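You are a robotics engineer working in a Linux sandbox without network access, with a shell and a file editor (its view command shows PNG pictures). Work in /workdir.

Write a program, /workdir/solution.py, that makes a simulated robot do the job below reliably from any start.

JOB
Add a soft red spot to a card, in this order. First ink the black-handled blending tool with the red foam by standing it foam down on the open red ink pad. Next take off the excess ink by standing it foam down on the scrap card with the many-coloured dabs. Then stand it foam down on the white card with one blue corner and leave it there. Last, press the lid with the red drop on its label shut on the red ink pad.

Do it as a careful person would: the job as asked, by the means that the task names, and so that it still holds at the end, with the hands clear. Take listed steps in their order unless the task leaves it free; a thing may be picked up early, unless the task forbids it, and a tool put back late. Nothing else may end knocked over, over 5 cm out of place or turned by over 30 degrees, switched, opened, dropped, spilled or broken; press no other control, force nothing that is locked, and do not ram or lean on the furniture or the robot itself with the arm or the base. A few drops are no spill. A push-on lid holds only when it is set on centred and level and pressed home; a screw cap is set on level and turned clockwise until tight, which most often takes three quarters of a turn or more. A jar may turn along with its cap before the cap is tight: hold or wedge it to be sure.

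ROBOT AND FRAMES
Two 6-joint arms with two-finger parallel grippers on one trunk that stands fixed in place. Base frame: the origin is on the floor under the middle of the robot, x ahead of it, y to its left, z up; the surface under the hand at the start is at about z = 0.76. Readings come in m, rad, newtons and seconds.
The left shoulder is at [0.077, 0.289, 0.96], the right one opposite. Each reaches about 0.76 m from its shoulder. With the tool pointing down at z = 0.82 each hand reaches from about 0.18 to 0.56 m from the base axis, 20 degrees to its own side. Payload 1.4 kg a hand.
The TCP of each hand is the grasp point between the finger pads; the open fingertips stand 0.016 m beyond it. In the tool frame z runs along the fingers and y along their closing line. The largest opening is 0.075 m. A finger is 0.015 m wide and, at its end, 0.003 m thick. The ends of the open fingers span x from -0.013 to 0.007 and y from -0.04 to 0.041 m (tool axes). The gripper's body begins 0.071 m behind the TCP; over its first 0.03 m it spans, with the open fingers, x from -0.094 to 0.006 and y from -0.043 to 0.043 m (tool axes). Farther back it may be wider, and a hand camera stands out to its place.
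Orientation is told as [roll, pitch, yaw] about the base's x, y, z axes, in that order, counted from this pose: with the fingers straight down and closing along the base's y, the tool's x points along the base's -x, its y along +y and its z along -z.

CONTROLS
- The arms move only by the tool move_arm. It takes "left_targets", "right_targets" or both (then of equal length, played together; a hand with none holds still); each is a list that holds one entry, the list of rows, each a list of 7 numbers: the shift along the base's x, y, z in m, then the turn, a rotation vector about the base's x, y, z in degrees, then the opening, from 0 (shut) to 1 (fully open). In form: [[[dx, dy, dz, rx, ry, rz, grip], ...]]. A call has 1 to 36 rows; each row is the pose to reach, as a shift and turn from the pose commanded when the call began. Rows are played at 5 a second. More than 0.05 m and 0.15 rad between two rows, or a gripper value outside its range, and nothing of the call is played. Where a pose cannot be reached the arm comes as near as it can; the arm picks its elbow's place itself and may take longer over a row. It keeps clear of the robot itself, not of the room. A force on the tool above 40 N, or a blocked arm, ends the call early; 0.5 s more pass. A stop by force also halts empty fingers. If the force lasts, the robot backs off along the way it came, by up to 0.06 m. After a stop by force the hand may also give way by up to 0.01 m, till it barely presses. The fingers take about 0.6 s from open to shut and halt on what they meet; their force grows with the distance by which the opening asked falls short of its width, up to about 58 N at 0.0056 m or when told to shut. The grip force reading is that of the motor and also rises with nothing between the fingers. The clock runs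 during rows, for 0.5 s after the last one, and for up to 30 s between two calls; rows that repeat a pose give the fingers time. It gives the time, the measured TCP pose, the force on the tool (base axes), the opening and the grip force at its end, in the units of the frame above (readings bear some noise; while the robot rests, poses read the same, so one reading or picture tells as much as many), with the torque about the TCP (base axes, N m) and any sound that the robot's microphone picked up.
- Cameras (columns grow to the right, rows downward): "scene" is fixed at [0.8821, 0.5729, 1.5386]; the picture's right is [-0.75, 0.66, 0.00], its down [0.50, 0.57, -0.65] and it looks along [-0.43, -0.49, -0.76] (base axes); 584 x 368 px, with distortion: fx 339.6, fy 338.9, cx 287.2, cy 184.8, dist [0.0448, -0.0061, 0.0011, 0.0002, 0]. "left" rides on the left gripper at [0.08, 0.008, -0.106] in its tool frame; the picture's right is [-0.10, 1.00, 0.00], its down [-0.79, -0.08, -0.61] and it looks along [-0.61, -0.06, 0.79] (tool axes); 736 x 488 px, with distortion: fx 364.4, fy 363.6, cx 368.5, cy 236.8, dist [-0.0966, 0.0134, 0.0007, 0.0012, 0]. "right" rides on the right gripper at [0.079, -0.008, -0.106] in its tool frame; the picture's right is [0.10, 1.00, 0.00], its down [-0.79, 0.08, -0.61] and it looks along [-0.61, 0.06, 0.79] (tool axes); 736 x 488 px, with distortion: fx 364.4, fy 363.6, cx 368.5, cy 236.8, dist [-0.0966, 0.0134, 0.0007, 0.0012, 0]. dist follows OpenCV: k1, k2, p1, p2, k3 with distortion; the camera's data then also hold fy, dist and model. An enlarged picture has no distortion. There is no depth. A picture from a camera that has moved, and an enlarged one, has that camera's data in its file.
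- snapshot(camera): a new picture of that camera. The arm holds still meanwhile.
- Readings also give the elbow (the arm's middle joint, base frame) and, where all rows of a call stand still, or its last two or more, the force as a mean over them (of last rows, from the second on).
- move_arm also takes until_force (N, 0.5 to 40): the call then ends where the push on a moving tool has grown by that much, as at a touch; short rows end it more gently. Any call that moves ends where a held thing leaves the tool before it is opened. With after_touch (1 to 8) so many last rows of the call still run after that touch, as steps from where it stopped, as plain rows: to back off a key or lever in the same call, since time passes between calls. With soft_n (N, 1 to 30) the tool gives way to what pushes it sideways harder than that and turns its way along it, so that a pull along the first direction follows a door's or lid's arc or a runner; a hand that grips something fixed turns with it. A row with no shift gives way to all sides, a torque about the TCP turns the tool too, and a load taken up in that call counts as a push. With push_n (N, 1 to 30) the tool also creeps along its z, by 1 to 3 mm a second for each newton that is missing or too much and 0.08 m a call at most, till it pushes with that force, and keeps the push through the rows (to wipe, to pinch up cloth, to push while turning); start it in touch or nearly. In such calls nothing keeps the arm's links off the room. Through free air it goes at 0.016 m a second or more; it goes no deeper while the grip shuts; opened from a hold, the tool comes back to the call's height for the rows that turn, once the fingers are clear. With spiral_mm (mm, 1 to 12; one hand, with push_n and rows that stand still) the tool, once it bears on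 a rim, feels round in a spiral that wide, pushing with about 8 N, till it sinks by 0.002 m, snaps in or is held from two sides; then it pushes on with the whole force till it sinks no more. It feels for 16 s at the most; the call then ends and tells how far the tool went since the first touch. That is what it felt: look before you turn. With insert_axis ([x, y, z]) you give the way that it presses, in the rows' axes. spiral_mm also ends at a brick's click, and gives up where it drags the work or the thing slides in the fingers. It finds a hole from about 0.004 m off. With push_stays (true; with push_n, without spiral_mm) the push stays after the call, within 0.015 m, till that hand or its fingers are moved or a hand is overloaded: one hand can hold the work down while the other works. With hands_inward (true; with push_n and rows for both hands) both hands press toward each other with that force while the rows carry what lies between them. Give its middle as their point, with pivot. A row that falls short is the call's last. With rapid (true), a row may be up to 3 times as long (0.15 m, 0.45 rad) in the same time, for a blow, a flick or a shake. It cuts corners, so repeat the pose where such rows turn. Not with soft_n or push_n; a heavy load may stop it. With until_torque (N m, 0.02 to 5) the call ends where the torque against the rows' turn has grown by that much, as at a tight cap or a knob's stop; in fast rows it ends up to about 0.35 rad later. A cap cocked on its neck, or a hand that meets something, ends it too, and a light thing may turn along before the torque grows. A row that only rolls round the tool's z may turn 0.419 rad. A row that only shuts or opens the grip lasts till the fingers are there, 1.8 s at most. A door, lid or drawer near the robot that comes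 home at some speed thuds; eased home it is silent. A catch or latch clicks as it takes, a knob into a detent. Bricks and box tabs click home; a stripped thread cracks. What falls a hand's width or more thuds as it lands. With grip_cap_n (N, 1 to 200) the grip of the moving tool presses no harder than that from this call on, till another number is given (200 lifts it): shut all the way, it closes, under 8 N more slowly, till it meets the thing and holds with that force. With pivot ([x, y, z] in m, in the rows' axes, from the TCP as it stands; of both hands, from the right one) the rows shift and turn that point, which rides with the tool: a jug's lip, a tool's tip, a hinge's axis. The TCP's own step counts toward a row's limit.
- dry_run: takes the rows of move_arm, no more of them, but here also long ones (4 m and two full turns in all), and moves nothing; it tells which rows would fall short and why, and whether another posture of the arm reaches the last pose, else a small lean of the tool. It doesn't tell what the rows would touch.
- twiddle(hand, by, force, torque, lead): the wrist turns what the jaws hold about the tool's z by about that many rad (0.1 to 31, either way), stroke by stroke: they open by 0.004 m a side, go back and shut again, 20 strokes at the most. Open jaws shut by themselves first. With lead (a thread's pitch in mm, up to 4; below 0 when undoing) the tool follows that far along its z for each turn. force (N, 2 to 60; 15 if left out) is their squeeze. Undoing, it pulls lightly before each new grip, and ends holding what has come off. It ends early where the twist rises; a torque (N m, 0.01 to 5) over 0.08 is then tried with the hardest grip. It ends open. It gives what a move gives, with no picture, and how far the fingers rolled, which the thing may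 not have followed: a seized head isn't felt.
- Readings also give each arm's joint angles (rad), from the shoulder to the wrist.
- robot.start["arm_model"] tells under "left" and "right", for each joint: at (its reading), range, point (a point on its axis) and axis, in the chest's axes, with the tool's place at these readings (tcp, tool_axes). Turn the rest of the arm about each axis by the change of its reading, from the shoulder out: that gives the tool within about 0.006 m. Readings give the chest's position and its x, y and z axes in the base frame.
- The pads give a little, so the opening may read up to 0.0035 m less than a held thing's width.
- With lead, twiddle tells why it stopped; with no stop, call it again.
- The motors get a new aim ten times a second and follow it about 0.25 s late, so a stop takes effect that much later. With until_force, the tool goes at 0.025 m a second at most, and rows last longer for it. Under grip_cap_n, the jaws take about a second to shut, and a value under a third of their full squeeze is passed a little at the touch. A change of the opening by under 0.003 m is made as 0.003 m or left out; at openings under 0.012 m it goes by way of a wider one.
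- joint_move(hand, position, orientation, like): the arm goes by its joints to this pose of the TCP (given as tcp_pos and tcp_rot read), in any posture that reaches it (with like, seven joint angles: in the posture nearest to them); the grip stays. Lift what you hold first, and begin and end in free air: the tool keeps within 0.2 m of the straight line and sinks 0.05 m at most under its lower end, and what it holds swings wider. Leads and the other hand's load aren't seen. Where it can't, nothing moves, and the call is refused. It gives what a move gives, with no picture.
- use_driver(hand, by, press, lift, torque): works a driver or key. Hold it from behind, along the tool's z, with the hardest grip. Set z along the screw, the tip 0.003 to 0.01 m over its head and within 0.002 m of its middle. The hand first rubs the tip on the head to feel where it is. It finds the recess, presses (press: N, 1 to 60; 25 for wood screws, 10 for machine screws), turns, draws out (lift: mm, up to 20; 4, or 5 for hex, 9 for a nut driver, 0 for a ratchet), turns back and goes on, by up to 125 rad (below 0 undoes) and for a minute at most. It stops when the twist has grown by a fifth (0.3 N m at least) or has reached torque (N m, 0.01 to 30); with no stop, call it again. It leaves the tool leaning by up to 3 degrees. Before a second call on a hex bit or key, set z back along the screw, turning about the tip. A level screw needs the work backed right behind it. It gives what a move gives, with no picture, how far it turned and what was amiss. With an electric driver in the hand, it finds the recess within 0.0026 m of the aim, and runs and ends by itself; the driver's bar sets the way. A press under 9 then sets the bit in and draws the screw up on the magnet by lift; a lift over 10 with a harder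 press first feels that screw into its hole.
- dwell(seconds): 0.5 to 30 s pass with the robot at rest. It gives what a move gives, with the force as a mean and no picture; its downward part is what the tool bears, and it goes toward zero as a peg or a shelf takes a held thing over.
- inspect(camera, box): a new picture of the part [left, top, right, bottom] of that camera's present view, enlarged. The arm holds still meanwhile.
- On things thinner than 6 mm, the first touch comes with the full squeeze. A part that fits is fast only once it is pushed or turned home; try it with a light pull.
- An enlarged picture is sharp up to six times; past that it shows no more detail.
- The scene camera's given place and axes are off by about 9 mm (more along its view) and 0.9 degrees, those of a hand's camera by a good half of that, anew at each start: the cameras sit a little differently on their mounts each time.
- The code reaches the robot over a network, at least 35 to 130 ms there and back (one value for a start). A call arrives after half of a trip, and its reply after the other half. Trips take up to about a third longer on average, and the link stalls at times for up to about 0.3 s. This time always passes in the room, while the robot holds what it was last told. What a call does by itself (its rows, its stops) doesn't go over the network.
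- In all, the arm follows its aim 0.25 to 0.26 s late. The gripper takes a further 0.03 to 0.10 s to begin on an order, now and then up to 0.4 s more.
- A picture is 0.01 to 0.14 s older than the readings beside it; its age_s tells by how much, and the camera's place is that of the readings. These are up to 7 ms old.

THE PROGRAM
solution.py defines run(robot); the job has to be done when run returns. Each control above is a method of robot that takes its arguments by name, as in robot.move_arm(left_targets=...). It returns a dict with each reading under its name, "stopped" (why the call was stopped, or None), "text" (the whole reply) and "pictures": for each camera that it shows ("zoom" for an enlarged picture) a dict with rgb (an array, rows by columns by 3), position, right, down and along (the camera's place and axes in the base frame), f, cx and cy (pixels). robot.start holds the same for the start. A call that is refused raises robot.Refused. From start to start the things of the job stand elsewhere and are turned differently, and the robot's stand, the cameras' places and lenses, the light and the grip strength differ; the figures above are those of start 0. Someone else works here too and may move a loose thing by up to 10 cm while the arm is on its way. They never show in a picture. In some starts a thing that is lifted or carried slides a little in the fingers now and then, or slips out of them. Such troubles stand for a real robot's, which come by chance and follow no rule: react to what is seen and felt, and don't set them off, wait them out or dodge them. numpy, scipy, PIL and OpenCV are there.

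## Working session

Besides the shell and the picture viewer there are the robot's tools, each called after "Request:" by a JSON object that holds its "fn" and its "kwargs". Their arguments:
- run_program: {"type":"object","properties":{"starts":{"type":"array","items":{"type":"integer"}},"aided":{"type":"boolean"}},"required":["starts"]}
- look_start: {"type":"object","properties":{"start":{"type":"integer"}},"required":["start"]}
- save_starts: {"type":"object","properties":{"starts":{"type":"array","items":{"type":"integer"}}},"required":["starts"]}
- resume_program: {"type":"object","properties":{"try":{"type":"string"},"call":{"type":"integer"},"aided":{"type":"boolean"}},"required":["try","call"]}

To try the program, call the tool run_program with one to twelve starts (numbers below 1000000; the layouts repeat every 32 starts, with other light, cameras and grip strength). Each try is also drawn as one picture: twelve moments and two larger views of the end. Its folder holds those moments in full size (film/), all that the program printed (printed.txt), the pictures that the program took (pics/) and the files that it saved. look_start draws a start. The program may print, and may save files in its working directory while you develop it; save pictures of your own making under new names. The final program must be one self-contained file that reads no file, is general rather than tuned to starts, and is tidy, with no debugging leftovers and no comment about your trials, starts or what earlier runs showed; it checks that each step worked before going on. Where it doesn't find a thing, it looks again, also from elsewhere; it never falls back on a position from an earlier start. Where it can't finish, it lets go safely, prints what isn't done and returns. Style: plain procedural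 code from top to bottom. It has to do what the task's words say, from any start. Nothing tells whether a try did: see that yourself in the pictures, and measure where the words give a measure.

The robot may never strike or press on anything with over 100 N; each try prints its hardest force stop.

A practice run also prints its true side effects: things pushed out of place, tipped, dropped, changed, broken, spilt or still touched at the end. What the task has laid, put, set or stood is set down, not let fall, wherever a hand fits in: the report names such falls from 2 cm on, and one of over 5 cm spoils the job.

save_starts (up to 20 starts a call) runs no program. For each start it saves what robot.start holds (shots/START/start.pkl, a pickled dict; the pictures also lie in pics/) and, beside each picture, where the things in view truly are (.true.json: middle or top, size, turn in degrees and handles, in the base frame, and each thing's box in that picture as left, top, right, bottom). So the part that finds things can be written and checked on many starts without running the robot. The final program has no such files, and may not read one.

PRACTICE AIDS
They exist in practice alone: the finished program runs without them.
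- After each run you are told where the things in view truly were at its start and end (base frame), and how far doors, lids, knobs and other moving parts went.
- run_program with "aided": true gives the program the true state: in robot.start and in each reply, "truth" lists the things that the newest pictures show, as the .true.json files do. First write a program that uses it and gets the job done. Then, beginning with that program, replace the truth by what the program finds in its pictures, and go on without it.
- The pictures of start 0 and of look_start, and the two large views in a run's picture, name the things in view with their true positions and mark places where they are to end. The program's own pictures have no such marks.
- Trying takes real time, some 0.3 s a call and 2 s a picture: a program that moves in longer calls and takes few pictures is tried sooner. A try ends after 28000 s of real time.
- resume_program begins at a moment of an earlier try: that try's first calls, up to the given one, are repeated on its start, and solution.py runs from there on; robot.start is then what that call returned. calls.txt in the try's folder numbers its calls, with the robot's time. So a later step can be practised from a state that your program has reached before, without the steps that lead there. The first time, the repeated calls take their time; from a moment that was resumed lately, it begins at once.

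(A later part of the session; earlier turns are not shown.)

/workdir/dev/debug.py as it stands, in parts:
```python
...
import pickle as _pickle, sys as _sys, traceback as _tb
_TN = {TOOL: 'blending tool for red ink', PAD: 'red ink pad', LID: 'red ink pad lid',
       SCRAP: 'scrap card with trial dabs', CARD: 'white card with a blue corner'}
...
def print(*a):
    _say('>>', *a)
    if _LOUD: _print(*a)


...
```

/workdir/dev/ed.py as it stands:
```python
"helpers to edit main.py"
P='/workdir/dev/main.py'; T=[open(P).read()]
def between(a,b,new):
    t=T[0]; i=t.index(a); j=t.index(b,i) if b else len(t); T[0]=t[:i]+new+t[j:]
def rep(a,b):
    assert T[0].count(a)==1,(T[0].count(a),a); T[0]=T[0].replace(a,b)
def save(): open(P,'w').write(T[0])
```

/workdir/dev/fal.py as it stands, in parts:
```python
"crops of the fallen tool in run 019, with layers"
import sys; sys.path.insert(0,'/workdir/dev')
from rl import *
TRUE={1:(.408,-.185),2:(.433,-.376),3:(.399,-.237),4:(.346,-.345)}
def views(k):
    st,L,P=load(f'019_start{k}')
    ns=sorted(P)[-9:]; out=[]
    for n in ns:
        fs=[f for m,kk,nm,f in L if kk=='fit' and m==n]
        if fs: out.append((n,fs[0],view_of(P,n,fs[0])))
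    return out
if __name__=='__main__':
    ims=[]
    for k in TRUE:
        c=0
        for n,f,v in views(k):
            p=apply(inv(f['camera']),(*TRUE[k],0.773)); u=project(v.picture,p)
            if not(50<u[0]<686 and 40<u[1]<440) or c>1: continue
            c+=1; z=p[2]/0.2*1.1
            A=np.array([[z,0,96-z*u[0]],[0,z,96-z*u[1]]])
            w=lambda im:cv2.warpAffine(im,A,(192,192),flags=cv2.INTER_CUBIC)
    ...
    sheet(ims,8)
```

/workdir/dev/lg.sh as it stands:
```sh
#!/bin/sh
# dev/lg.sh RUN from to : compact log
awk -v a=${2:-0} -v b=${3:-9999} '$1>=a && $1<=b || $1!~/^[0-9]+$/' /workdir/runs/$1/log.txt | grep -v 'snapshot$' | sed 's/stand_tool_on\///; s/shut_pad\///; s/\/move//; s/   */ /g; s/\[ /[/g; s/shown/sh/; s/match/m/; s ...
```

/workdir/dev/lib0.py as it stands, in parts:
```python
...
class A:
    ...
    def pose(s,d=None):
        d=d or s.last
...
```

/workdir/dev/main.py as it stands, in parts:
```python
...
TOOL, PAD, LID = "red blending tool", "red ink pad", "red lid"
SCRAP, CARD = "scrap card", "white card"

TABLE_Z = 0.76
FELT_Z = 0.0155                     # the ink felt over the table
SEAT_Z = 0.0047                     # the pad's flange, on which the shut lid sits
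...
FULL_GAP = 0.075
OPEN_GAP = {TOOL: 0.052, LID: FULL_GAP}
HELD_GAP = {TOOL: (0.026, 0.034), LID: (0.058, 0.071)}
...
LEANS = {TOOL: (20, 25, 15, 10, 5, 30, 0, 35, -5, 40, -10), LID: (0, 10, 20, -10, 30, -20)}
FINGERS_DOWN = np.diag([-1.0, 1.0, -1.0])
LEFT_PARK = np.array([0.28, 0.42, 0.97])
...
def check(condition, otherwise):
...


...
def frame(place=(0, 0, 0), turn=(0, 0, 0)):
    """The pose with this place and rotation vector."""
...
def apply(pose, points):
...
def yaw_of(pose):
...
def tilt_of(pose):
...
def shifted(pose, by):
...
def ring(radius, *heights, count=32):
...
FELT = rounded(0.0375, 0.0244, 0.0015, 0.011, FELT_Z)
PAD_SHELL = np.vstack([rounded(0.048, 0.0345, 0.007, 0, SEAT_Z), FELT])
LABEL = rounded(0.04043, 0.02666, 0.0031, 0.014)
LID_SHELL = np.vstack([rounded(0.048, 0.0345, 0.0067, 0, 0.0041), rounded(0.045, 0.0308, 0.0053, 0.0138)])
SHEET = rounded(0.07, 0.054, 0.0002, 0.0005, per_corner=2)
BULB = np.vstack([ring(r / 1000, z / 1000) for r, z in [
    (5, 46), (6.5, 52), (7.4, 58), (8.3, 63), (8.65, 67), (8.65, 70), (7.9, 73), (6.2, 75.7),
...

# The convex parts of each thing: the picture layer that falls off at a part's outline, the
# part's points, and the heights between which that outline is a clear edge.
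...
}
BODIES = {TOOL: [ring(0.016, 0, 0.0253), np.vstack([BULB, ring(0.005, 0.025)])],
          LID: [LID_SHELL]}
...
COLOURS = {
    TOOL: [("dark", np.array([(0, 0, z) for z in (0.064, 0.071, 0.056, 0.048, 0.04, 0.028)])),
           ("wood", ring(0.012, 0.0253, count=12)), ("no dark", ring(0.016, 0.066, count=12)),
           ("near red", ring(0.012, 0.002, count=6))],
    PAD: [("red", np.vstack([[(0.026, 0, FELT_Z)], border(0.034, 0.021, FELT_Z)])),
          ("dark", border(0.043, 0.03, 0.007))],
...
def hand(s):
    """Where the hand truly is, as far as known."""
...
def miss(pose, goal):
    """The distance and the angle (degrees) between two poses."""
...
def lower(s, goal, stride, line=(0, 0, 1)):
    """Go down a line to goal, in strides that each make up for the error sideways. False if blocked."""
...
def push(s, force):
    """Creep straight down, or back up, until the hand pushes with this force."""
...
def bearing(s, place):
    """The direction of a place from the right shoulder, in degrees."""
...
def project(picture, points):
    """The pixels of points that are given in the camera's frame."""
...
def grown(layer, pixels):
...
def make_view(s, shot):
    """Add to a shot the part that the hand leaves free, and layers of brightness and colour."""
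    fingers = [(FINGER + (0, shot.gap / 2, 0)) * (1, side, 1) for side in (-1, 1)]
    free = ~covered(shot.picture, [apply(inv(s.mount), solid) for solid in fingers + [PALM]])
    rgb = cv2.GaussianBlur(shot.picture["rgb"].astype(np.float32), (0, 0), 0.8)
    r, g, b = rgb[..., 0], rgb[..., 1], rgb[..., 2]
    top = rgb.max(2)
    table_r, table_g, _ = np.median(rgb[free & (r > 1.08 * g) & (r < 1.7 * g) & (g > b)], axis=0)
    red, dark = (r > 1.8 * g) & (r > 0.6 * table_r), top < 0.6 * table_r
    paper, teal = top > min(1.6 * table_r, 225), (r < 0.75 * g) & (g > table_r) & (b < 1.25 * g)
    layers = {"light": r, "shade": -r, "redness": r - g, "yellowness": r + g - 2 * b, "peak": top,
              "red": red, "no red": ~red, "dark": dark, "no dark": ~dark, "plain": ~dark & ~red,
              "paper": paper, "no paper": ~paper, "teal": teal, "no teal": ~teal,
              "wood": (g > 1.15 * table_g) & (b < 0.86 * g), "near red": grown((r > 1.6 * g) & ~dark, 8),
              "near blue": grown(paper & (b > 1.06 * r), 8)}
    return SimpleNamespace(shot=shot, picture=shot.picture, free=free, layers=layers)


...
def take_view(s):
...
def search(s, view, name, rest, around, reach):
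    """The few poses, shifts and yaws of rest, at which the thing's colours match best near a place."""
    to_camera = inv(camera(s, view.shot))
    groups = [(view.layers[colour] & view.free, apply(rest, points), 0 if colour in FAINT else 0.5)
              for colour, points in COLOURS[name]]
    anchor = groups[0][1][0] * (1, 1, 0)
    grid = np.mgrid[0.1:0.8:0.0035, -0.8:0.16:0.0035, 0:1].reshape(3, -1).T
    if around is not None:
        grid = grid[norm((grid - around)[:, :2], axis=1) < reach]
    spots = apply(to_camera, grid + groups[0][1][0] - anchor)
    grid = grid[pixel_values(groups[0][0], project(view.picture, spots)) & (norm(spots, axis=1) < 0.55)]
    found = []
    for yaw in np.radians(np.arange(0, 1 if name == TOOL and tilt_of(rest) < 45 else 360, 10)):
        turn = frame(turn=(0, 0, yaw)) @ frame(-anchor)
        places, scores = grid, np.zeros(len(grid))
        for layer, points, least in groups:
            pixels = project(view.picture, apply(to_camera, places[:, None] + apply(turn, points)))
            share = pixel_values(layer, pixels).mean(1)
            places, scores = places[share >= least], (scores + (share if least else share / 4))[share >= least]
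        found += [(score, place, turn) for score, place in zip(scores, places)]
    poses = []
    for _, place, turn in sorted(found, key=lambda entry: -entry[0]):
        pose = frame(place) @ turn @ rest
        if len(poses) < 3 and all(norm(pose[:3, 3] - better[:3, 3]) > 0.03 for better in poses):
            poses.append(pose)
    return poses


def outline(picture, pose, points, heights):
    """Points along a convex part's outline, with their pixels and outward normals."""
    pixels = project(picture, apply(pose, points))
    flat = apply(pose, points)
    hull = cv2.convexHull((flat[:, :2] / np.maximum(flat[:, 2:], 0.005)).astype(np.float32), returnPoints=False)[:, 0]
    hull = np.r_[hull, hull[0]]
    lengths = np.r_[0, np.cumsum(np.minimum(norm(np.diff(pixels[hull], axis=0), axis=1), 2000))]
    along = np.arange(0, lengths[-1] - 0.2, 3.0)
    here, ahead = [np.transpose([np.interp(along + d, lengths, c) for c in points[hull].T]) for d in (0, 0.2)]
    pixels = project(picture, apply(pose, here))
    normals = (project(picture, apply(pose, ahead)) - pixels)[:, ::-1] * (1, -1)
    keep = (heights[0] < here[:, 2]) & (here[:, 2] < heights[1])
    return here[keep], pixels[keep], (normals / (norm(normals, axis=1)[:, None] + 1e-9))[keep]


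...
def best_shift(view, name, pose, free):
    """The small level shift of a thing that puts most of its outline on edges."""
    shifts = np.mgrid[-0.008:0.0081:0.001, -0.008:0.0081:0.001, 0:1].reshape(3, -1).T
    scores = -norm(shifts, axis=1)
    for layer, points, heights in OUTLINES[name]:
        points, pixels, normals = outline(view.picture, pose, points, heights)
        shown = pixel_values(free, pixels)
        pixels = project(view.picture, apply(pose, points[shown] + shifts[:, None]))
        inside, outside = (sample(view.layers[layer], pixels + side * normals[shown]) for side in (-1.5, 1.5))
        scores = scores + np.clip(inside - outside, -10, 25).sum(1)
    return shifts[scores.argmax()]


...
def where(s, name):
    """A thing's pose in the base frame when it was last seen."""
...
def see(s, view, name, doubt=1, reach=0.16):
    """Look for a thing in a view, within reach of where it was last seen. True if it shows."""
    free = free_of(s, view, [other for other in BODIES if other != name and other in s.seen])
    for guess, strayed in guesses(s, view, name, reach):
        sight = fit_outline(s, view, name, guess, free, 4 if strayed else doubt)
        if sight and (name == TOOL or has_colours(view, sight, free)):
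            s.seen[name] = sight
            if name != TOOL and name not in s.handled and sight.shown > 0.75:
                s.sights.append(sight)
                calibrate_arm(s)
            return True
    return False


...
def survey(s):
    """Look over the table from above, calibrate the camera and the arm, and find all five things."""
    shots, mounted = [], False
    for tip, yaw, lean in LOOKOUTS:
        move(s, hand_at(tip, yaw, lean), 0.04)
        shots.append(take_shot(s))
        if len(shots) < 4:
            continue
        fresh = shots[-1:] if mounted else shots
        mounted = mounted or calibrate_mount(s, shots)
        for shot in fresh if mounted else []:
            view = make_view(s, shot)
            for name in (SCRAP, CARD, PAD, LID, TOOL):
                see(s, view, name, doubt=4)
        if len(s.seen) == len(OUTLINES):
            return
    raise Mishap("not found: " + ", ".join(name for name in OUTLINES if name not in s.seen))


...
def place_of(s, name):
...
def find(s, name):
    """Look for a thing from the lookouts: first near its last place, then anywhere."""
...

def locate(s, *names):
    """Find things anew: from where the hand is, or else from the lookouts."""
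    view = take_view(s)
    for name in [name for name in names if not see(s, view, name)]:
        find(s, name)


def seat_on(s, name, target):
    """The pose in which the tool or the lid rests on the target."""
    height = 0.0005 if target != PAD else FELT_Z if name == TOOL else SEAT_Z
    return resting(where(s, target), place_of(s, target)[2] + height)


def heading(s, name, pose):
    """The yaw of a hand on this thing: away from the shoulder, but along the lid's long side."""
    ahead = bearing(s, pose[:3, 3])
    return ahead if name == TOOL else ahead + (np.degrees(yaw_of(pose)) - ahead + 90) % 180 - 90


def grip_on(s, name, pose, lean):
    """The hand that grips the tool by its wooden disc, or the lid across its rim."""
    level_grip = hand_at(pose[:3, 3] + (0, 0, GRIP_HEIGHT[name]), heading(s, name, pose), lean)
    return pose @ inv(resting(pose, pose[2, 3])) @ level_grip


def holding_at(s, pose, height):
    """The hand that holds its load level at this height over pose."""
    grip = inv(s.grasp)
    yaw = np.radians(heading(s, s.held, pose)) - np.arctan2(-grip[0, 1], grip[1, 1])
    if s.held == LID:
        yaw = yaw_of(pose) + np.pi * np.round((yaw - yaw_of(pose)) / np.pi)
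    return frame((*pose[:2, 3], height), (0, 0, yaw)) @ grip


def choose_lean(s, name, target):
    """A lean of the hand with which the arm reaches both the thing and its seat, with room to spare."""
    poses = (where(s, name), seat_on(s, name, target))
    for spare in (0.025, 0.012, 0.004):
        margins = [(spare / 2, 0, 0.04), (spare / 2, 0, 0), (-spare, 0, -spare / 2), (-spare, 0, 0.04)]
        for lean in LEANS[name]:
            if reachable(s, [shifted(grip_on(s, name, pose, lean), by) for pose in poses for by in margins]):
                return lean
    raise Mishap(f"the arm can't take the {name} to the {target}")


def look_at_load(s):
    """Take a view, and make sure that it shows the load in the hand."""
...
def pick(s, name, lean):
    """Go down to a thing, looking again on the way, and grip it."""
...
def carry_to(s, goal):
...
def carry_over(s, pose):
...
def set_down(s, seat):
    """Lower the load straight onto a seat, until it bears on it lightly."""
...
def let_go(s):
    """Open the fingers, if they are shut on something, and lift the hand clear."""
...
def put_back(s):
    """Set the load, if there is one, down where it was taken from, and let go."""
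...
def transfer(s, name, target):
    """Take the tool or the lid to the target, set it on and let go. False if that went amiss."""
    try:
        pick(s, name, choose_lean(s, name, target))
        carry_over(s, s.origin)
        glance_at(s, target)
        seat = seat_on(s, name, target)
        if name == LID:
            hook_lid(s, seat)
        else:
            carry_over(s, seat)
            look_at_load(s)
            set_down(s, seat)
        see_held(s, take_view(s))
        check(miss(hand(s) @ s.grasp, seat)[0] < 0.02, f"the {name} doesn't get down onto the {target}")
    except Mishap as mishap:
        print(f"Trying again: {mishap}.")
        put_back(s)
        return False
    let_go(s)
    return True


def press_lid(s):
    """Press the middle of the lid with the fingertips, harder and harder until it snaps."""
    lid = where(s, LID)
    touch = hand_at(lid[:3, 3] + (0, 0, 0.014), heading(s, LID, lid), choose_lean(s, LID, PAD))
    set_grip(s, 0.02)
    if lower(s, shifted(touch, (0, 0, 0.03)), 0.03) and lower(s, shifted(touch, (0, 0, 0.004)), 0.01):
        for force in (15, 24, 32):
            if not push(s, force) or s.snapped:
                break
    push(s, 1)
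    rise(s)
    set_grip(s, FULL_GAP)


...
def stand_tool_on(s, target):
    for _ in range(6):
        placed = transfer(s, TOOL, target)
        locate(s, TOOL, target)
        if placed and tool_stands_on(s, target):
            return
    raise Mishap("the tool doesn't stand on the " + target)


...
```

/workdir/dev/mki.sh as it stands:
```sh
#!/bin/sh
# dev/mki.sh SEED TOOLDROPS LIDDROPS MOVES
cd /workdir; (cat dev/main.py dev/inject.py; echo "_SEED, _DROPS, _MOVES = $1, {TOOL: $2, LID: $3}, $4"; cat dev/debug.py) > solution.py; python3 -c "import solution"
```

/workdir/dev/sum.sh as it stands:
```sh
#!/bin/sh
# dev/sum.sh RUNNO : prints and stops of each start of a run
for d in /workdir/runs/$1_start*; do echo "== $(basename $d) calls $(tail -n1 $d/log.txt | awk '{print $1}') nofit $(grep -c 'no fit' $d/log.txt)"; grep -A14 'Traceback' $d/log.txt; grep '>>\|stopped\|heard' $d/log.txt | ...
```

View /tmp/m.png

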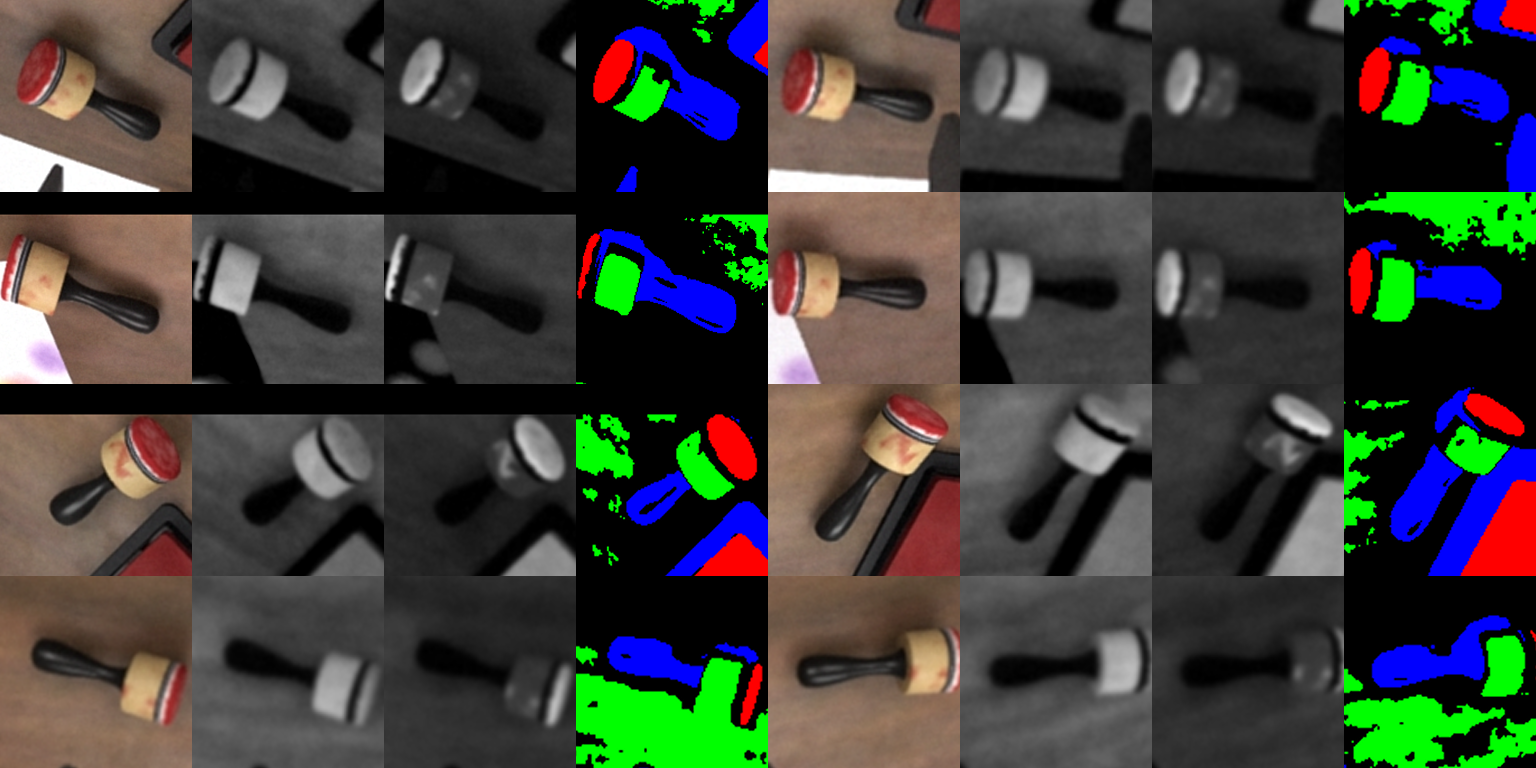

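```bash
cd /workdir && export OMP_NUM_THREADS=1 && PYTHONPATH=dev python3 - <<'E'
from ed import *
rep('''SCRAP, CARD = "scrap card", "white card"
''','''SCRAP, CARD = "scrap card", "white card"
FALLEN = "fallen tool"
''')
between('OPEN_GAP = {','FINGERS_DOWN','''OPEN_GAP = {TOOL: 0.052, LID: FULL_GAP, FALLEN: 0.036}
HELD_GAP = {TOOL: (0.026, 0.034), LID: (0.058, 0.071), FALLEN: (0.013, 0.019)}
GRIP_HEIGHT = {TOOL: 0.007, LID: 0.0025, FALLEN: 0.003}         # the fingertips over a thing's underside
LEANS = {TOOL: (20, 25, 15, 10, 5, 30, 0, 35, -5, 40, -10),
         LID: (0, 10, 20, -10, 30, -20), FALLEN: (0, 10, 20, -10, 30, -20)}
''')
rep('''BULB = np.vstack(''','''WOOD = ring(0.01525, 0.009, 0.0253)
HANDLE_AXIS = np.array([(0, 0, z) for z in (0.064, 0.071, 0.056, 0.048, 0.04, 0.028)])
BULB = np.vstack(''')
between('# The convex parts of each thing','BODIES =','''# The tool as it lies when it has fallen over: its bulb on the origin, its handle pointing along x.
LYING = frame((0, 0, 0.009), (0, np.radians(98.7), 0)) @ frame((0, 0, -0.065))

# The convex parts of each thing: the picture layer that falls off at a part's outline, the
# part's points, and the span along one axis in which that outline is a clear edge.
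X, Z = 0, 2
ALL = (Z, -1, 1)
OUTLINES = {
    TOOL: [("yellowness", WOOD, (Z, 0, 0.0092)), ("shade", ring(0.00845, 0.0253, 0.026), (Z, 0, 0.0254)),
           ("shade", BULB, (Z, 0.047, 1))],
    FALLEN: [("yellowness", apply(LYING, WOOD), (X, -0.0525, 1)), ("shade", apply(LYING, BULB), (X, -0.0175, 1))],
    PAD: [("redness", FELT, (Z, FELT_Z - 0.0001, 1)), ("shade", PAD_SHELL, (Z, -1, SEAT_Z + 0.0001))],
    LID: [("light", LABEL, ALL), ("shade", LID_SHELL, ALL)],
    SCRAP: [("peak", SHEET, ALL)],
    CARD: [("peak", SHEET, ALL)],
}
''')
between('''    TOOL: [("dark", np.array(''','''    PAD: [("red", np.vstack''','''    TOOL: [("dark", HANDLE_AXIS), ("wood", ring(0.012, 0.0253, count=12)),
           ("no dark", ring(0.016, 0.066, count=12)), ("near red", ring(0.012, 0.002, count=6))],
    FALLEN: [("dark", apply(LYING, HANDLE_AXIS)), ("wood", apply(LYING, ring(0.009, 0.015, 0.022, count=6))),
             ("no dark", ring(0.019, 0.009, count=12)), ("by red", apply(LYING, ring(0.012, 0.002, count=6)))],
''')
rep('''    layers = {"light": r,''','''    near_red = grown((r > 1.6 * g) & ~dark, 8)
    layers = {"light": r,''')
rep('''"near red": grown((r > 1.6 * g) & ~dark, 8),
''','''"near red": near_red, "by red": near_red,
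''')
rep('''def outline(picture, pose, points, heights):''','''def outline(picture, pose, points, span):''')
rep('''    keep = (heights[0] < here[:, 2]) & (here[:, 2] < heights[1])
''','''    axis, low, high = span
    keep = (low < here[:, axis]) & (here[:, axis] < high)
''')
T[0]=T[0].replace('for layer, points, heights in OUTLINES','for layer, points, span in OUTLINES').replace('points, heights)\n            shown','points, span)\n            shown').replace('pose, points, heights)\n        shown','pose, points, span)\n        shown')
rep('1 if name == TOOL and tilt_of(rest) < 45 else 360','1 if name == TOOL else 360')
rep('if sight and (name == TOOL or has_colours','if sight and (name in (TOOL, FALLEN) or has_colours')
rep('''    shots, mounted = [], False
''','''    names, shots, mounted = (SCRAP, CARD, PAD, LID, TOOL), [], False
''')
rep('for name in (SCRAP, CARD, PAD, LID, TOOL):','for name in names:')
rep('len(s.seen) == len(OUTLINES)','len(s.seen) == len(names)')
rep('for name in OUTLINES if name not in s.seen','for name in names if name not in s.seen')
rep('''"""The yaw of a hand on this thing: away from the shoulder, but along the lid's long side."""''','''"""The yaw of a hand on this thing: away from the shoulder, but along a thing that is long."""''')
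rep('''"""The hand that grips the tool by its wooden disc, or the lid across its rim."""''','''"""The hand that grips the tool by its wooden disc, the lid by its rim, or the fallen tool by its bulb."""''')
rep('''    return frame((*pose[:2, 3], height), (0, 0, yaw)) @ grip
''','''    if s.held == FALLEN:
        yaw = yaw_of(pose)
    return frame((*pose[:2, 3], height), (0, 0, yaw)) @ grip
''')
rep('def choose_lean(s, name, target):','def choose_lean(s, name, seat):')
rep('poses = (where(s, name), seat_on(s, name, target))','poses = (where(s, name), seat)')
rep('''f"the arm can't take the {name} to the {target}"''','''f"the {name} or its place is out of reach"''')
rep('choose_lean(s, name, target))','choose_lean(s, name, seat_on(s, name, target)))')
rep('choose_lean(s, LID, PAD)','choose_lean(s, LID, lid)')
rep('''def press_lid(s):''','''def free_spot(s):
    """The place within easy reach that lies farthest from the other things."""
    shoulder = apply(s.chest, s.arm_model["point"][0])
    spots = [np.array([shoulder[0] + 0.34 * np.cos(angle), shoulder[1] + 0.34 * np.sin(angle), TABLE_Z])
             for angle in np.radians(np.arange(-40, 41, 5))]
    return max(spots, key=lambda spot: min(norm(spot - place_of(s, name)) for name in (PAD, LID, SCRAP, CARD)))


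def stand_up(s):
    """Lay the fallen tool crosswise on a free spot, grip it anew leaning back, and pitch it upright."""
    spot = free_spot(s)
    crosswise = frame(spot, (0, 0, np.radians(bearing(s, spot) - 75)))
    find(s, FALLEN)
    pick(s, FALLEN, choose_lean(s, FALLEN, crosswise))
    carry_over(s, s.origin)
    carry_over(s, crosswise)
    set_down(s, crosswise)
    look_at_load(s)
    let_go(s)
    locate(s, FALLEN)
    check(miss(where(s, FALLEN), crosswise)[1] < 14, "the fallen tool has rolled")
    pick(s, FALLEN, -30)
    upright = frame(spot + (0, 0, 0.071), (0, 0, np.radians(bearing(s, spot) - 45))) @ frame(turn=(0, -np.pi / 2, 0))
    carry_to(s, shifted(hand(s), (0, 0, 0.09)))
    carry_to(s, shifted(upright, (0, 0, 0.03)) @ inv(s.grasp))
    lower(s, upright @ inv(s.grasp), 0.01)
    push(s, 2)
    let_go(s)


def locate_tool(s):
    """Find the tool anew. If it isn't found standing, look for it lying and stand it up."""
    for _ in range(4):
        with suppress(Mishap):
            return locate(s, TOOL)
        s.seen[FALLEN] = s.seen.pop(TOOL)
        s.handled.add(FALLEN)
        try:
            stand_up(s)
        except Mishap as mishap:
            print(f"Trying again: {mishap}.")
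            put_back(s)
        s.seen[TOOL] = s.seen.pop(FALLEN)
    locate(s, TOOL)


def press_lid(s):''')
rep('''        locate(s, TOOL, target)
''','''        locate_tool(s)
        locate(s, target)
''')
between('def locate(s, *names):','def seat_on','''def locate(s, name):
    """Find a thing anew: from where the hand is, or else from the lookouts."""
    if not see(s, take_view(s), name):
        find(s, name)


''')
save()
E
grep -n 'heights' dev/main.py; sed -i "s/^_TN = {TOOL: 'blending tool for red ink',/_TN = {FALLEN: 'blending tool for red ink', TOOL: 'blending tool for red ink',/" dev/debug.py
cat > dev/fal2.py <<'E'
import sys,time; sys.path.insert(0,'/workdir/dev')
from fal import *
ims=[]
for k in TRUE:
    for n,f,v in views(k):
        M.camera=lambda s,shot:f['camera']
        s=SimpleNamespace(seen={},handled={FALLEN},held=None,sights=[])
        t=time.time(); ok=M.see(s,v,FALLEN); t=time.time()-t
        u=project(v.picture,apply(inv(f['camera']),(*TRUE[k],0.773)))
        if ok:
            P=M.where(s,FALLEN); print(k,n,u,'err',(apply(P@LYING,(0,0,0.042))-(*TRUE[k],0.773))*1000,'yaw %.0f tilt %.1f m %.2f sh %.2f %.1fs'%(np.degrees(yaw_of(P)),tilt_of(P),s.seen[FALLEN].match,s.seen[FALLEN].shown,t))
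        elif 0<u[0]<736 and 0<u[1]<488: print(k,n,u,'--- %.1fs'%t)
E
python3 dev/fal2.py
```

```text
97:def rounded(half_x, half_y, radius, *heights, per_corner=6):
98:    """Points round a rectangle with rounded corners, at each of the heights."""
102:    return np.vstack([np.c_[x.ravel(), y.ravel(), np.full(x.size, z)] for z in heights])
105:def ring(radius, *heights, count=32):
107:    return np.vstack([np.c_[radius * np.cos(angles), radius * np.sin(angles), np.full(count, z)] for z in heights])
1 31 [336.5 153. ] err [ 4.1  6.  -1. ] yaw 77 tilt 1.0 m 1.00 sh 1.00 0.1s
1 34 [432.3 207. ] err [ 1.9  3.4 -3. ] yaw 77 tilt 1.0 m 1.00 sh 1.00 0.1s
1 36 [265.6  93.4] err [1.  5.  0.4] yaw 77 tilt 0.4 m 1.00 sh 1.00 0.1s
1 38 [466.   20.2] err [  8.4   5.9 -10. ] yaw 77 tilt 2.8 m 1.00 sh 0.89 0.1s
1 40 [343.3 294.9] err [-0.5  4.3 -4.6] yaw 77 tilt 0.8 m 1.00 sh 1.00 0.1s
1 42 [644.7  69.9] err [ 6.5  6.6 -9.9] yaw 77 tilt 1.4 m 0.92 sh 1.00 0.1s
1 44 [697.1 163.8] err [ 2.1  6.9 -8.8] yaw 77 tilt 2.1 m 0.93 sh 1.00 0.1s
2 79 [236.6  65.6] err [ 3.7 -1.   3.8] yaw 67 tilt 5.2 m 0.97 sh 1.00 0.1s
2 82 [436.8 133.8] err [ 1.7 -2.3 -2.4] yaw 67 tilt 0.4 m 1.00 sh 1.00 0.1s
2 86 [260.3 201.3] err [ 0.2 -0.2 -1.9] yaw 66 tilt 2.0 m 1.00 sh 0.64 0.2s
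2 88 [459.    5.3] err [ 7.  -1.6 -7. ] yaw 68 tilt 2.8 m 0.96 sh 0.81 0.1s
2 92 [514.6 267.3] --- 0.1s
2 94 [167.7 262.9] --- 0.3s
3 36 [212.1  40.6] err [0.8 3.3 0.4] yaw -27 tilt 1.4 m 0.96 sh 1.00 0.1s
3 38 [598.9  60.9] err [ 2.9  1.  -1. ] yaw -29 tilt 0.8 m 0.98 sh 1.00 0.2s
3 40 [385.3 191.4] err [-1.2  1.9 -0.3] yaw -28 tilt 1.1 m 1.00 sh 1.00 0.1s
3 46 [649.6 164.3] --- 0.2s
3 48 [286.  285.2] --- 0.4s
4 86 [473.4  13.4] err [-0.7 -0.8  3.7] yaw -97 tilt 9.9 m 1.00 sh 0.86 0.1s
4 88 [295.8 145.8] err [ 1.2  0.8 -3.9] yaw -100 tilt 0.7 m 0.98 sh 1.00 0.1s
4 92 [534.6 159.4] err [-10.1  -0.8  15.1] yaw -95 tilt 14.9 m 0.94 sh 1.00 0.1s
4 98 [197.5 207.1] err [-0.3 -1.  -7.3] yaw -101 tilt 0.9 m 1.00 sh 1.00 0.2s
```

```bash
cd /workdir && export OMP_NUM_THREADS=1 && sh dev/mki.sh 0 1 0 0
```

```text
(no output)
```

Request:
{"fn": "run_program", "kwargs": {"starts": [1,2,3,4], "aided": true}}

```text
start 1: the program ran to its end; ended at 407 s after 327 calls; force stops 0; side effects: none; picture: runs/023_start1/film.png
truly, at the start (base frame, m): blending tool for red ink middle [0.362, -0.324, 0.802], turned 88.0 degrees; red ink pad middle [0.33, -0.138, 0.768], turned 171.0 degrees; scrap card with trial dabs middle [0.45, -0.41, 0.761], its own corners [[0.373, -0.366, 0.76], [0.388, -0.473, 0.76], [0.527, -0.454, 0.76], [0.512, -0.347, 0.76]], 100% lying open; white card with a blue corner middle [0.539, -0.174, 0.761], its own corners [[0.469, -0.119, 0.76], [0.469, -0.227, 0.76], [0.609, -0.228, 0.76], [0.609, -0.12, 0.76]], 100% lying open; red ink pad lid middle [0.37, -0.01, 0.767], turned -90.0 degrees; ink roller middle [0.517, -0.62, 0.767], turned -90.0 degrees; red foam pad middle [0.362, -0.324, 0.763], turned 88.0 degrees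; rubber roller middle [0.584, -0.62, 0.776], turned to 1.8 degrees (shut 0.0, open 360.0); craft heat tool middle [0.546, -0.735, 0.785], turned -90.0 degrees; blue ink pad middle [0.545, -0.042, 0.768], turned -59.0 degrees; cream card middle [0.52, 0.315, 0.761], its own corners [[0.452, 0.371, 0.76], [0.448, 0.263, 0.76], [0.588, 0.258, 0.76], [0.592, 0.366, 0.76]], 100% lying open; blue ink pad lid middle [0.634, 0.001, 0.767], turned -64.0 degrees; blending tool for blue ink middle [0.553, -0.256, 0.773], turned -84.0 degrees; embosser lever middle [0.517, -0.94, 0.875], turned to -0.0 degrees (shut 0.0, open 33.0)
truly, at the end (base frame, m): blending tool for red ink middle [0.328, -0.494, 0.773], turned 161.0 degrees; red ink pad middle [0.33, -0.138, 0.768], turned 171.0 degrees; scrap card with trial dabs middle [0.45, -0.41, 0.761], its own corners [[0.373, -0.366, 0.76], [0.388, -0.473, 0.76], [0.527, -0.454, 0.76], [0.512, -0.347, 0.76]], 100% lying open; white card with a blue corner middle [0.539, -0.174, 0.761], its own corners [[0.469, -0.119, 0.76], [0.469, -0.227, 0.76], [0.609, -0.228, 0.76], [0.609, -0.12, 0.76]], 100% lying open; red ink pad lid middle [0.37, -0.01, 0.767], turned -90.0 degrees; blue ink pad middle [0.545, -0.042, 0.768], turned -59.0 degrees; blue ink pad lid middle [0.634, 0.001, 0.767], turned -64.0 degrees; blending tool for blue ink middle [0.553, -0.256, 0.773], turned -84.0 degrees; blue foam pad middle [0.591, -0.251, 0.779], turned -84.0 degrees; cream card middle [0.52, 0.315, 0.761], its own corners [[0.452, 0.371, 0.76], [0.448, 0.263, 0.76], [0.588, 0.258, 0.76], [0.592, 0.366, 0.76]], 100% lying open; stamping platform lid middle [0.528, 0.53, 0.773], turned to -0.5 degrees (shut 0.0, open 171.0); stamping platform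 middle [0.531, 0.53, 0.769], turned -90.0 degrees; yellow ink pad lid middle [0.754, -0.068, 0.772], turned -97.0 degrees; yellow ink pad middle [0.754, -0.068, 0.768], turned -97.0 degrees; teal ink pad lid middle [0.75, -0.19, 0.772], turned -87.0 degrees; teal ink pad middle [0.75, -0.19, 0.768], turned -87.0 degrees
truly, parts that move: rubber roller turns from 0 (shut) to 360 (open) degrees: 1.8 at the start, 1.8 to 1.8 on the way, 1.8 at the end; embosser lever turns from 0 (shut) to 33 (open) degrees: -0 at the start, -0 to -0 on the way, -0 at the end; stamping platform lid turns from 0 (shut) to 171 (open) degrees: -0.5 at the start, -0.5 to -0.5 on the way, -0.5 at the end; heat tool switch turns from -12 (shut) to 12 (open) degrees: -12 at the start, -12 to -12 on the way, -12 at the end

start 2: the program ran to its end; ended at 340 s after 293 calls; force stops 0; side effects: none; picture: runs/023_start2/film.png
truly, at the start (base frame, m): blending tool for red ink middle [0.353, -0.305, 0.802], turned -23.0 degrees; red ink pad middle [0.419, -0.183, 0.768], turned 76.0 degrees; scrap card with trial dabs middle [0.5, -0.46, 0.761], its own corners [[0.423, -0.416, 0.76], [0.438, -0.523, 0.76], [0.577, -0.504, 0.76], [0.562, -0.397, 0.76]], 100% lying open; white card with a blue corner middle [0.589, -0.224, 0.761], its own corners [[0.519, -0.169, 0.76], [0.519, -0.277, 0.76], [0.659, -0.278, 0.76], [0.659, -0.17, 0.76]], 100% lying open; red foam pad middle [0.353, -0.305, 0.763], turned -23.0 degrees; red ink pad lid middle [0.42, -0.06, 0.767], turned -90.0 degrees; blue ink pad middle [0.595, -0.092, 0.768], turned -59.0 degrees; blending tool for blue ink middle [0.603, -0.306, 0.773], turned -84.0 degrees; blue foam pad middle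 [0.641, -0.301, 0.779], turned -84.0 degrees; blue ink pad lid middle [0.684, -0.049, 0.767], turned -64.0 degrees; cream card middle [0.57, 0.265, 0.761], its own corners [[0.502, 0.321, 0.76], [0.498, 0.213, 0.76], [0.638, 0.208, 0.76], [0.642, 0.316, 0.76]], 100% lying open
truly, at the end (base frame, m): blending tool for red ink middle [0.332, -0.496, 0.773], turned 161.0 degrees; red ink pad middle [0.419, -0.183, 0.768], turned 76.0 degrees; scrap card with trial dabs middle [0.5, -0.46, 0.761], its own corners [[0.423, -0.416, 0.76], [0.438, -0.523, 0.76], [0.577, -0.504, 0.76], [0.562, -0.397, 0.76]], 100% lying open; white card with a blue corner middle [0.589, -0.224, 0.761], its own corners [[0.519, -0.169, 0.76], [0.519, -0.277, 0.76], [0.659, -0.278, 0.76], [0.659, -0.17, 0.76]], 100% lying open; red ink pad lid middle [0.42, -0.06, 0.767], turned -90.0 degrees; blue ink pad middle [0.595, -0.092, 0.768], turned -59.0 degrees; blue ink pad lid middle [0.684, -0.049, 0.767], turned -64.0 degrees; stamping platform lid middle [0.578, 0.48, 0.773], turned to -0.5 degrees (shut 0.0, open 171.0); stamping platform middle [0.581, 0.48, 0.769], turned -90.0 degrees; blending tool for blue ink middle [0.603, -0.306, 0.773], turned -84.0 degrees; blue foam pad middle [0.641, -0.301, 0.779], turned -84.0 degrees; cream card middle [0.57, 0.265, 0.761], its own corners [[0.502, 0.321, 0.76], [0.498, 0.213, 0.76], [0.638, 0.208, 0.76], [0.642, 0.316, 0.76]], 100% lying open; white gift tag blank middle [0.735, 0.13, 0.761], its own corners [[0.696, 0.161, 0.76], [0.69, 0.107, 0.76], [0.774, 0.099, 0.76], [0.78, 0.152, 0.76]], 100% lying open; yellow ink pad lid middle [0.804, -0.118, 0.772], turned -97.0 degrees; red foam pad middle [0.349, -0.461, 0.779], turned 161.0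 degrees
truly, parts that move: stamping platform lid turns from 0 (shut) to 171 (open) degrees: -0.5 at the start, -0.5 to -0.5 on the way, -0.5 at the end; rubber roller turns from 0 (shut) to 360 (open) degrees: 1.8 at the start, 1.8 to 1.8 on the way, 1.8 at the end

start 3: the program ran to its end; ended at 333 s after 253 calls; force stops 0; side effects: ink pad red was pushed out of place; picture: runs/023_start3/film.png
truly, at the start (base frame, m): blending tool for red ink middle [0.4, -0.319, 0.802], turned 118.0 degrees; red ink pad middle [0.446, -0.186, 0.768], turned 162.0 degrees; scrap card with trial dabs middle [0.5, -0.46, 0.761], its own corners [[0.423, -0.416, 0.76], [0.438, -0.523, 0.76], [0.577, -0.504, 0.76], [0.562, -0.397, 0.76]], 100% lying open; white card with a blue corner middle [0.589, -0.224, 0.761], its own corners [[0.519, -0.169, 0.76], [0.519, -0.277, 0.76], [0.659, -0.278, 0.76], [0.659, -0.17, 0.76]], 100% lying open; red foam pad middle [0.4, -0.319, 0.763], turned 118.0 degrees; red ink pad lid middle [0.42, -0.06, 0.767], turned -90.0 degrees; blending tool for blue ink middle [0.603, -0.306, 0.773], turned -84.0 degrees; blue ink pad middle [0.595, -0.092, 0.768], turned -59.0 degrees; blue foam pad middle [0.641, -0.301, 0.779], turned -84.0 degrees; blue ink pad lid middle [0.684, -0.049, 0.767], turned -64.0 degrees; cream card middle [0.57, 0.265, 0.761], its own corners [[0.502, 0.321, 0.76], [0.498, 0.213, 0.76], [0.638, 0.208, 0.76], [0.642, 0.316, 0.76]], 100% lying open
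truly, at the end (base frame, m): blending tool for red ink middle [0.511, -0.195, 0.773], turned -136.0 degrees; red ink pad middle [0.362, -0.209, 0.768], turned 170.0 degrees; scrap card with trial dabs middle [0.5, -0.46, 0.761], its own corners [[0.423, -0.416, 0.76], [0.438, -0.523, 0.76], [0.577, -0.504, 0.76], [0.562, -0.397, 0.76]], 100% lying open; white card with a blue corner middle [0.591, -0.224, 0.761], its own corners [[0.521, -0.17, 0.76], [0.521, -0.278, 0.76], [0.661, -0.278, 0.76], [0.661, -0.17, 0.76]], 100% lying open; red ink pad lid middle [0.42, -0.06, 0.767], turned -90.0 degrees; stamping platform lid middle [0.578, 0.48, 0.773], turned to -0.5 degrees (shut 0.0, open 171.0); stamping platform middle [0.581, 0.48, 0.769], turned -90.0 degrees; red foam pad middle [0.54, -0.221, 0.779], turned -136.0 degrees; cream card middle [0.57, 0.265, 0.761], its own corners [[0.502, 0.321, 0.76], [0.498, 0.213, 0.76], [0.638, 0.208, 0.76], [0.642, 0.316, 0.76]], 100% lying open; blue ink pad middle [0.595, -0.092, 0.768], turned -59.0 degrees
truly, parts that move: stamping platform lid turns from 0 (shut) to 171 (open) degrees: -0.5 at the start, -0.5 to -0.5 on the way, -0.5 at the end; rubber roller turns from 0 (shut) to 360 (open) degrees: 1.8 at the start, 1.8 to 1.8 on the way, 1.8 at the end; heat tool switch turns from -12 (shut) to 12 (open) degrees: -12 at the start, -12 to -12 on the way, -12 at the end

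start 4: the program ran to its end; ended at 421 s after 377 calls; force stops 0; side effects: none; picture: runs/023_start4/film.png
truly, at the start (base frame, m): blending tool for red ink middle [0.492, -0.389, 0.802], turned 33.0 degrees; red ink pad middle [0.317, -0.213, 0.768], turned 64.0 degrees; scrap card with trial dabs middle [0.5, -0.46, 0.761], its own corners [[0.423, -0.416, 0.76], [0.438, -0.523, 0.76], [0.577, -0.504, 0.76], [0.562, -0.397, 0.76]], 100% lying open; white card with a blue corner middle [0.589, -0.224, 0.761], its own corners [[0.519, -0.169, 0.76], [0.519, -0.277, 0.76], [0.659, -0.278, 0.76], [0.659, -0.17, 0.76]], 100% lying open; red ink pad lid middle [0.42, -0.06, 0.767], turned -90.0 degrees; red foam pad middle [0.492, -0.389, 0.763], turned 33.0 degrees; blending tool for blue ink middle [0.603, -0.306, 0.773], turned -84.0 degrees; blue ink pad middle [0.595, -0.092, 0.768], turned -59.0 degrees; cream card middle [0.57, 0.265, 0.761], its own corners [[0.502, 0.321, 0.76], [0.498, 0.213, 0.76], [0.638, 0.208, 0.76], [0.642, 0.316, 0.76]], 100% lying open; blue foam pad middle [0.641, -0.301, 0.779], turned -84.0 degrees; blue ink pad lid middle [0.684, -0.049, 0.767], turned -64.0 degrees; white gift tag blank middle [0.735, 0.13, 0.761], its own corners [[0.696, 0.161, 0.76], [0.69, 0.107, 0.76], [0.774, 0.099, 0.76], [0.78, 0.152, 0.76]], 100% lying open
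truly, at the end (base frame, m): blending tool for red ink middle [0.337, -0.499, 0.773], turned -24.0 degrees; red ink pad middle [0.317, -0.213, 0.768], turned 64.0 degrees; scrap card with trial dabs middle [0.5, -0.46, 0.761], its own corners [[0.423, -0.416, 0.76], [0.438, -0.523, 0.76], [0.577, -0.504, 0.76], [0.562, -0.397, 0.76]], 100% lying open; white card with a blue corner middle [0.589, -0.224, 0.761], its own corners [[0.519, -0.169, 0.76], [0.519, -0.277, 0.76], [0.659, -0.278, 0.76], [0.659, -0.17, 0.76]], 100% lying open; red ink pad lid middle [0.42, -0.06, 0.767], turned -90.0 degrees; blue ink pad middle [0.595, -0.092, 0.768], turned -59.0 degrees; blue ink pad lid middle [0.684, -0.049, 0.767], turned -64.0 degrees; stamping platform lid middle [0.578, 0.48, 0.773], turned to -0.5 degrees (shut 0.0, open 171.0); stamping platform middle [0.581, 0.48, 0.769], turned -90.0 degrees; blending tool for blue ink middle [0.603, -0.306, 0.773], turned -84.0 degrees; blue foam pad middle [0.641, -0.301, 0.779], turned -84.0 degrees; cream card middle [0.57, 0.265, 0.761], its own corners [[0.502, 0.321, 0.76], [0.498, 0.213, 0.76], [0.638, 0.208, 0.76], [0.642, 0.316, 0.76]], 100% lying open; white gift tag blank middle [0.735, 0.13, 0.761], its own corners [[0.696, 0.161, 0.76], [0.69, 0.107, 0.76], [0.774, 0.099, 0.76], [0.78, 0.152, 0.76]], 100% lying open; yellow ink pad lid middle [0.804, -0.118, 0.772], turned -97.0 degrees; yellow ink pad middle [0.804, -0.118, 0.768], turned -97.0 degrees
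truly, parts that move: stamping platform lid turns from 0 (shut) to 171 (open) degrees: -0.5 at the start, -0.5 to -0.5 on the way, -0.5 at the end; rubber roller turns from 0 (shut) to 360 (open) degrees: 1.8 at the start, 1.8 to 1.8 on the way, 1.8 at the end; heat tool switch turns from -12 (shut) to 12 (open) degrees: -12 at the start, -12 to -12 on the way, -12 at the end
```

```bash
cd /workdir && export OMP_NUM_THREADS=1 && sh dev/sum.sh 023 | grep -v 'heard=snap\|stopped in' | cut -c1-110; sh dev/lg.sh 023_start2 60 100 | grep -v 'no fit tool' | sed 's/locate_tool\///' | cut -c1-135
```

```text
== 023_start1 calls 327 nofit 230
 26 >> INJECT drop red blending tool
 27 >> Trying again: the red blending tool slipped out of the fingers.
 94 >> Trying again: the fallen tool isn't held properly.
168 >> Trying again: the fallen tool has moved.
234 >> Trying again: the fallen tool isn't held properly.
308 >> Trying again: the fallen tool has moved.
327 >> Not done: ink the tool; blot it on the scrap card; stand it on the white card; shut the ink pad (not fo
== 023_start2 calls 293 nofit 236
 26 >> INJECT drop red blending tool
 27 >> Trying again: the red blending tool slipped out of the fingers.
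 65 >> Trying again: the hand is blocked.
131 >> Trying again: the fallen tool isn't held properly.
204 >> Trying again: the fallen tool isn't held properly.
274 >> Trying again: the fallen tool has moved.
293 >> Not done: ink the tool; blot it on the scrap card; stand it on the white card; shut the ink pad (not fo
== 023_start3 calls 253 nofit 195
 26 >> INJECT drop red blending tool
 27 >> Trying again: the red blending tool slipped out of the fingers.
 75 >> Trying again: the fallen tool isn't held properly.
124 >> Trying again: the fallen tool isn't held properly.
174 >> Trying again: the fallen tool isn't held properly.
223 >> Trying again: the fallen tool isn't held properly.
253 >> Not done: ink the tool; blot it on the scrap card; stand it on the white card; shut the ink pad (not fo
== 023_start4 calls 377 nofit 219
 27 >> INJECT drop red blending tool
 28 >> Trying again: the red blending tool slipped out of the fingers.
 81 >> INJECT drop red blending tool
 82 >> Trying again: the red blending tool slipped out of the fingers.
150 >> Trying again: the fallen tool isn't held properly.
226 >> Trying again: the fallen tool has moved.
292 >> Trying again: the fallen tool has moved.
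358 >> Trying again: the fallen tool has moved.
377 >> Not done: blot it on the scrap card; stand it on the white card; shut the ink pad (not found: red blend
 60 stand_up/pick/lower t67 tip [366.9 -203.8 28.9] d [-0.5 -1.1 -8. ] F [-0. -0. 1.] gap 35.9 0N 
 61 stand_up/pick/lower t68 tip [366.9 -204.4 21.7] d [0.3 -0.6 -8. ] F [0. 0. 2.] gap 35.9 0N 
 62 stand_up/pick/lower t69 tip [367.2 -204.4 13.8] d [0.5 0.1 -8. ] F [1. 0. 1.] gap 35.9 0N 
 63 stand_up/pick/lower t70 tip [368.5 -204.7 11.7] d [0.2 0. -6.1] F [2. 2. 5.] gap 35.9 0N 
 64 stand_up/pick/lower t71 tip [368.3 -204.3 11.5] d [-1. 0.3 -4. ] F [2. 1. 8.] gap 35.9 0N 
 65 stand_up/pick/lower t72 tip [368.6 -204.7 11.2] d [-0.9 -0. -3.8] F [2. 2. 11.] gap 35.9 0N 
 65 >> Trying again: the hand is blocked.
 66 put_back/let_go/rise t74 tip [360.9 -208.3 94.5] d [0. 0. 104.8] F [-0. 0. -2.] gap 35.9 0N 
 67 put_back/let_go/rise t75 tip [360.6 -208.5 115.9] d [0. 0. 21.5] F [-0. 1. -2.] gap 35.9 0N 
 69 locate/find/set_grip t77 tip [360.7 -208.6 117. ] d [0 0 0] F [-1. 0. -1.] gap 74.9 0N 
 70 locate/find/travel t80 tip [266.9 -270.5 227.8] d [-91. -61.9 113. ] F [0. 0. -2.] gap 74.9 0N 
 72 locate/find/travel t82 tip [333.6 -121.3 226.3] d [61.2 149.1 -7.6] F [-1. -1. -1.] gap 74.9 0N 
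 74 locate/find/travel t84 tip [398.3 -256. 216.2] d [61.6 -138.5 -7.4] F [4. 2. 1.] gap 74.9 0N 
 76 locate/find/travel t86 tip [223.3 -204.7 199.7] d [-169.2 56.6 -15.6] F [3. -0. 1.] gap 74.9 0N 
 78 locate/find/travel t88 tip [317.9 -412.2 220.7] d [100.5 -214.8 20.2] F [-3. 2. -2.] gap 74.9 0N 
 80 locate/find/travel t90 tip [243.2 -480.3 201.6] d [-74.2 -69.9 -20.8] F [-3. 3. -1.] gap 74.9 0N 
 82 locate/find/travel t92 tip [420.9 -444.1 199.8] d [167.5 42.7 -3.5] F [2. -1. 2.] gap 74.9 0N 
 84 locate/find/travel t95 tip [425.7 -61.8 201.7] d [-0.4 377.6 0.2] F [-5. -4. -3.] gap 74.9 0N 
 86 stand_up/find/set_grip t96 tip [425.7 -61.7 201.8] d [0 0 0] F [-3. -3. -2.] gap 74.9 0N 
 87 stand_up/find/travel t99 tip [267.9 -272.8 224. ] d [-147.5 -204.5 30.4] F [3. 0. 1.] gap 74.9 0N 
 88 fallen tool [362.4 -206. 2.4] yaw 78.3 tilt 0.6 sh 1.00 m 0.84 | true [360. -228. 13.] y-5.0 t99
 90 stand_up/pick/set_grip t102 tip [267.6 -273.1 224. ] d [0 0 0] F [2. 1. 0.] gap 35.9 0N 
 91 pick/hover/travel t105 tip [364.8 -203.6 124. ] d [94.3 67. -108. ] F [-1. 0. -0.] gap 35.9 0N 
 92 pick/hover/settle t106 tip [364.5 -205.4 108. ] d [-2.2 -2.3 -18.7] F [-1. 1. 1.] gap 35.9 0N 
 93 fallen tool [366.7 -205.2 4.5] yaw 78.3 tilt 0.7 sh 1.00 m 0.92 | true [360. -228. 13.] y-5.0 t99
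 94 stand_up/pick/lower t108 tip [367. -203.8 83.4] d [1.6 0. -25. ] F [-0. 0. 1.] gap 35.9 0N 
 95 stand_up/pick/lower t109 tip [366.5 -205.5 58. ] d [-0.2 -1.3 -25. ] F [3. 1. 1.] gap 35.9 0N 
 96 stand_up/pick/lower t110 tip [367.4 -205.1 37.7] d [0.1 0.3 -20.6] F [1. -1. 2.] gap 35.9 0N 
 97 fallen tool [367.3 -205.2 4.4] yaw 78.1 tilt 0.6 sh 1.00 m 0.99 | true [360. -228. 13.] y-5.0 t99
 98 stand_up/pick/lower t112 tip [366.5 -205.3 29.4] d [-0.6 -0.2 -8. ] F [-0. 1. 1.] gap 35.9 0N 
 99 stand_up/pick/lower t112 tip [367.6 -205.1 21. ] d [0.8 0.1 -8. ] F [-1. 1. 1.] gap 35.9 0N 
100 stand_up/pick/lower t113 tip [365.6 -206. 10.9] d [-0.2 -0. -8. ] F [-2. -0. 0.] gap 35.9 0N 
```

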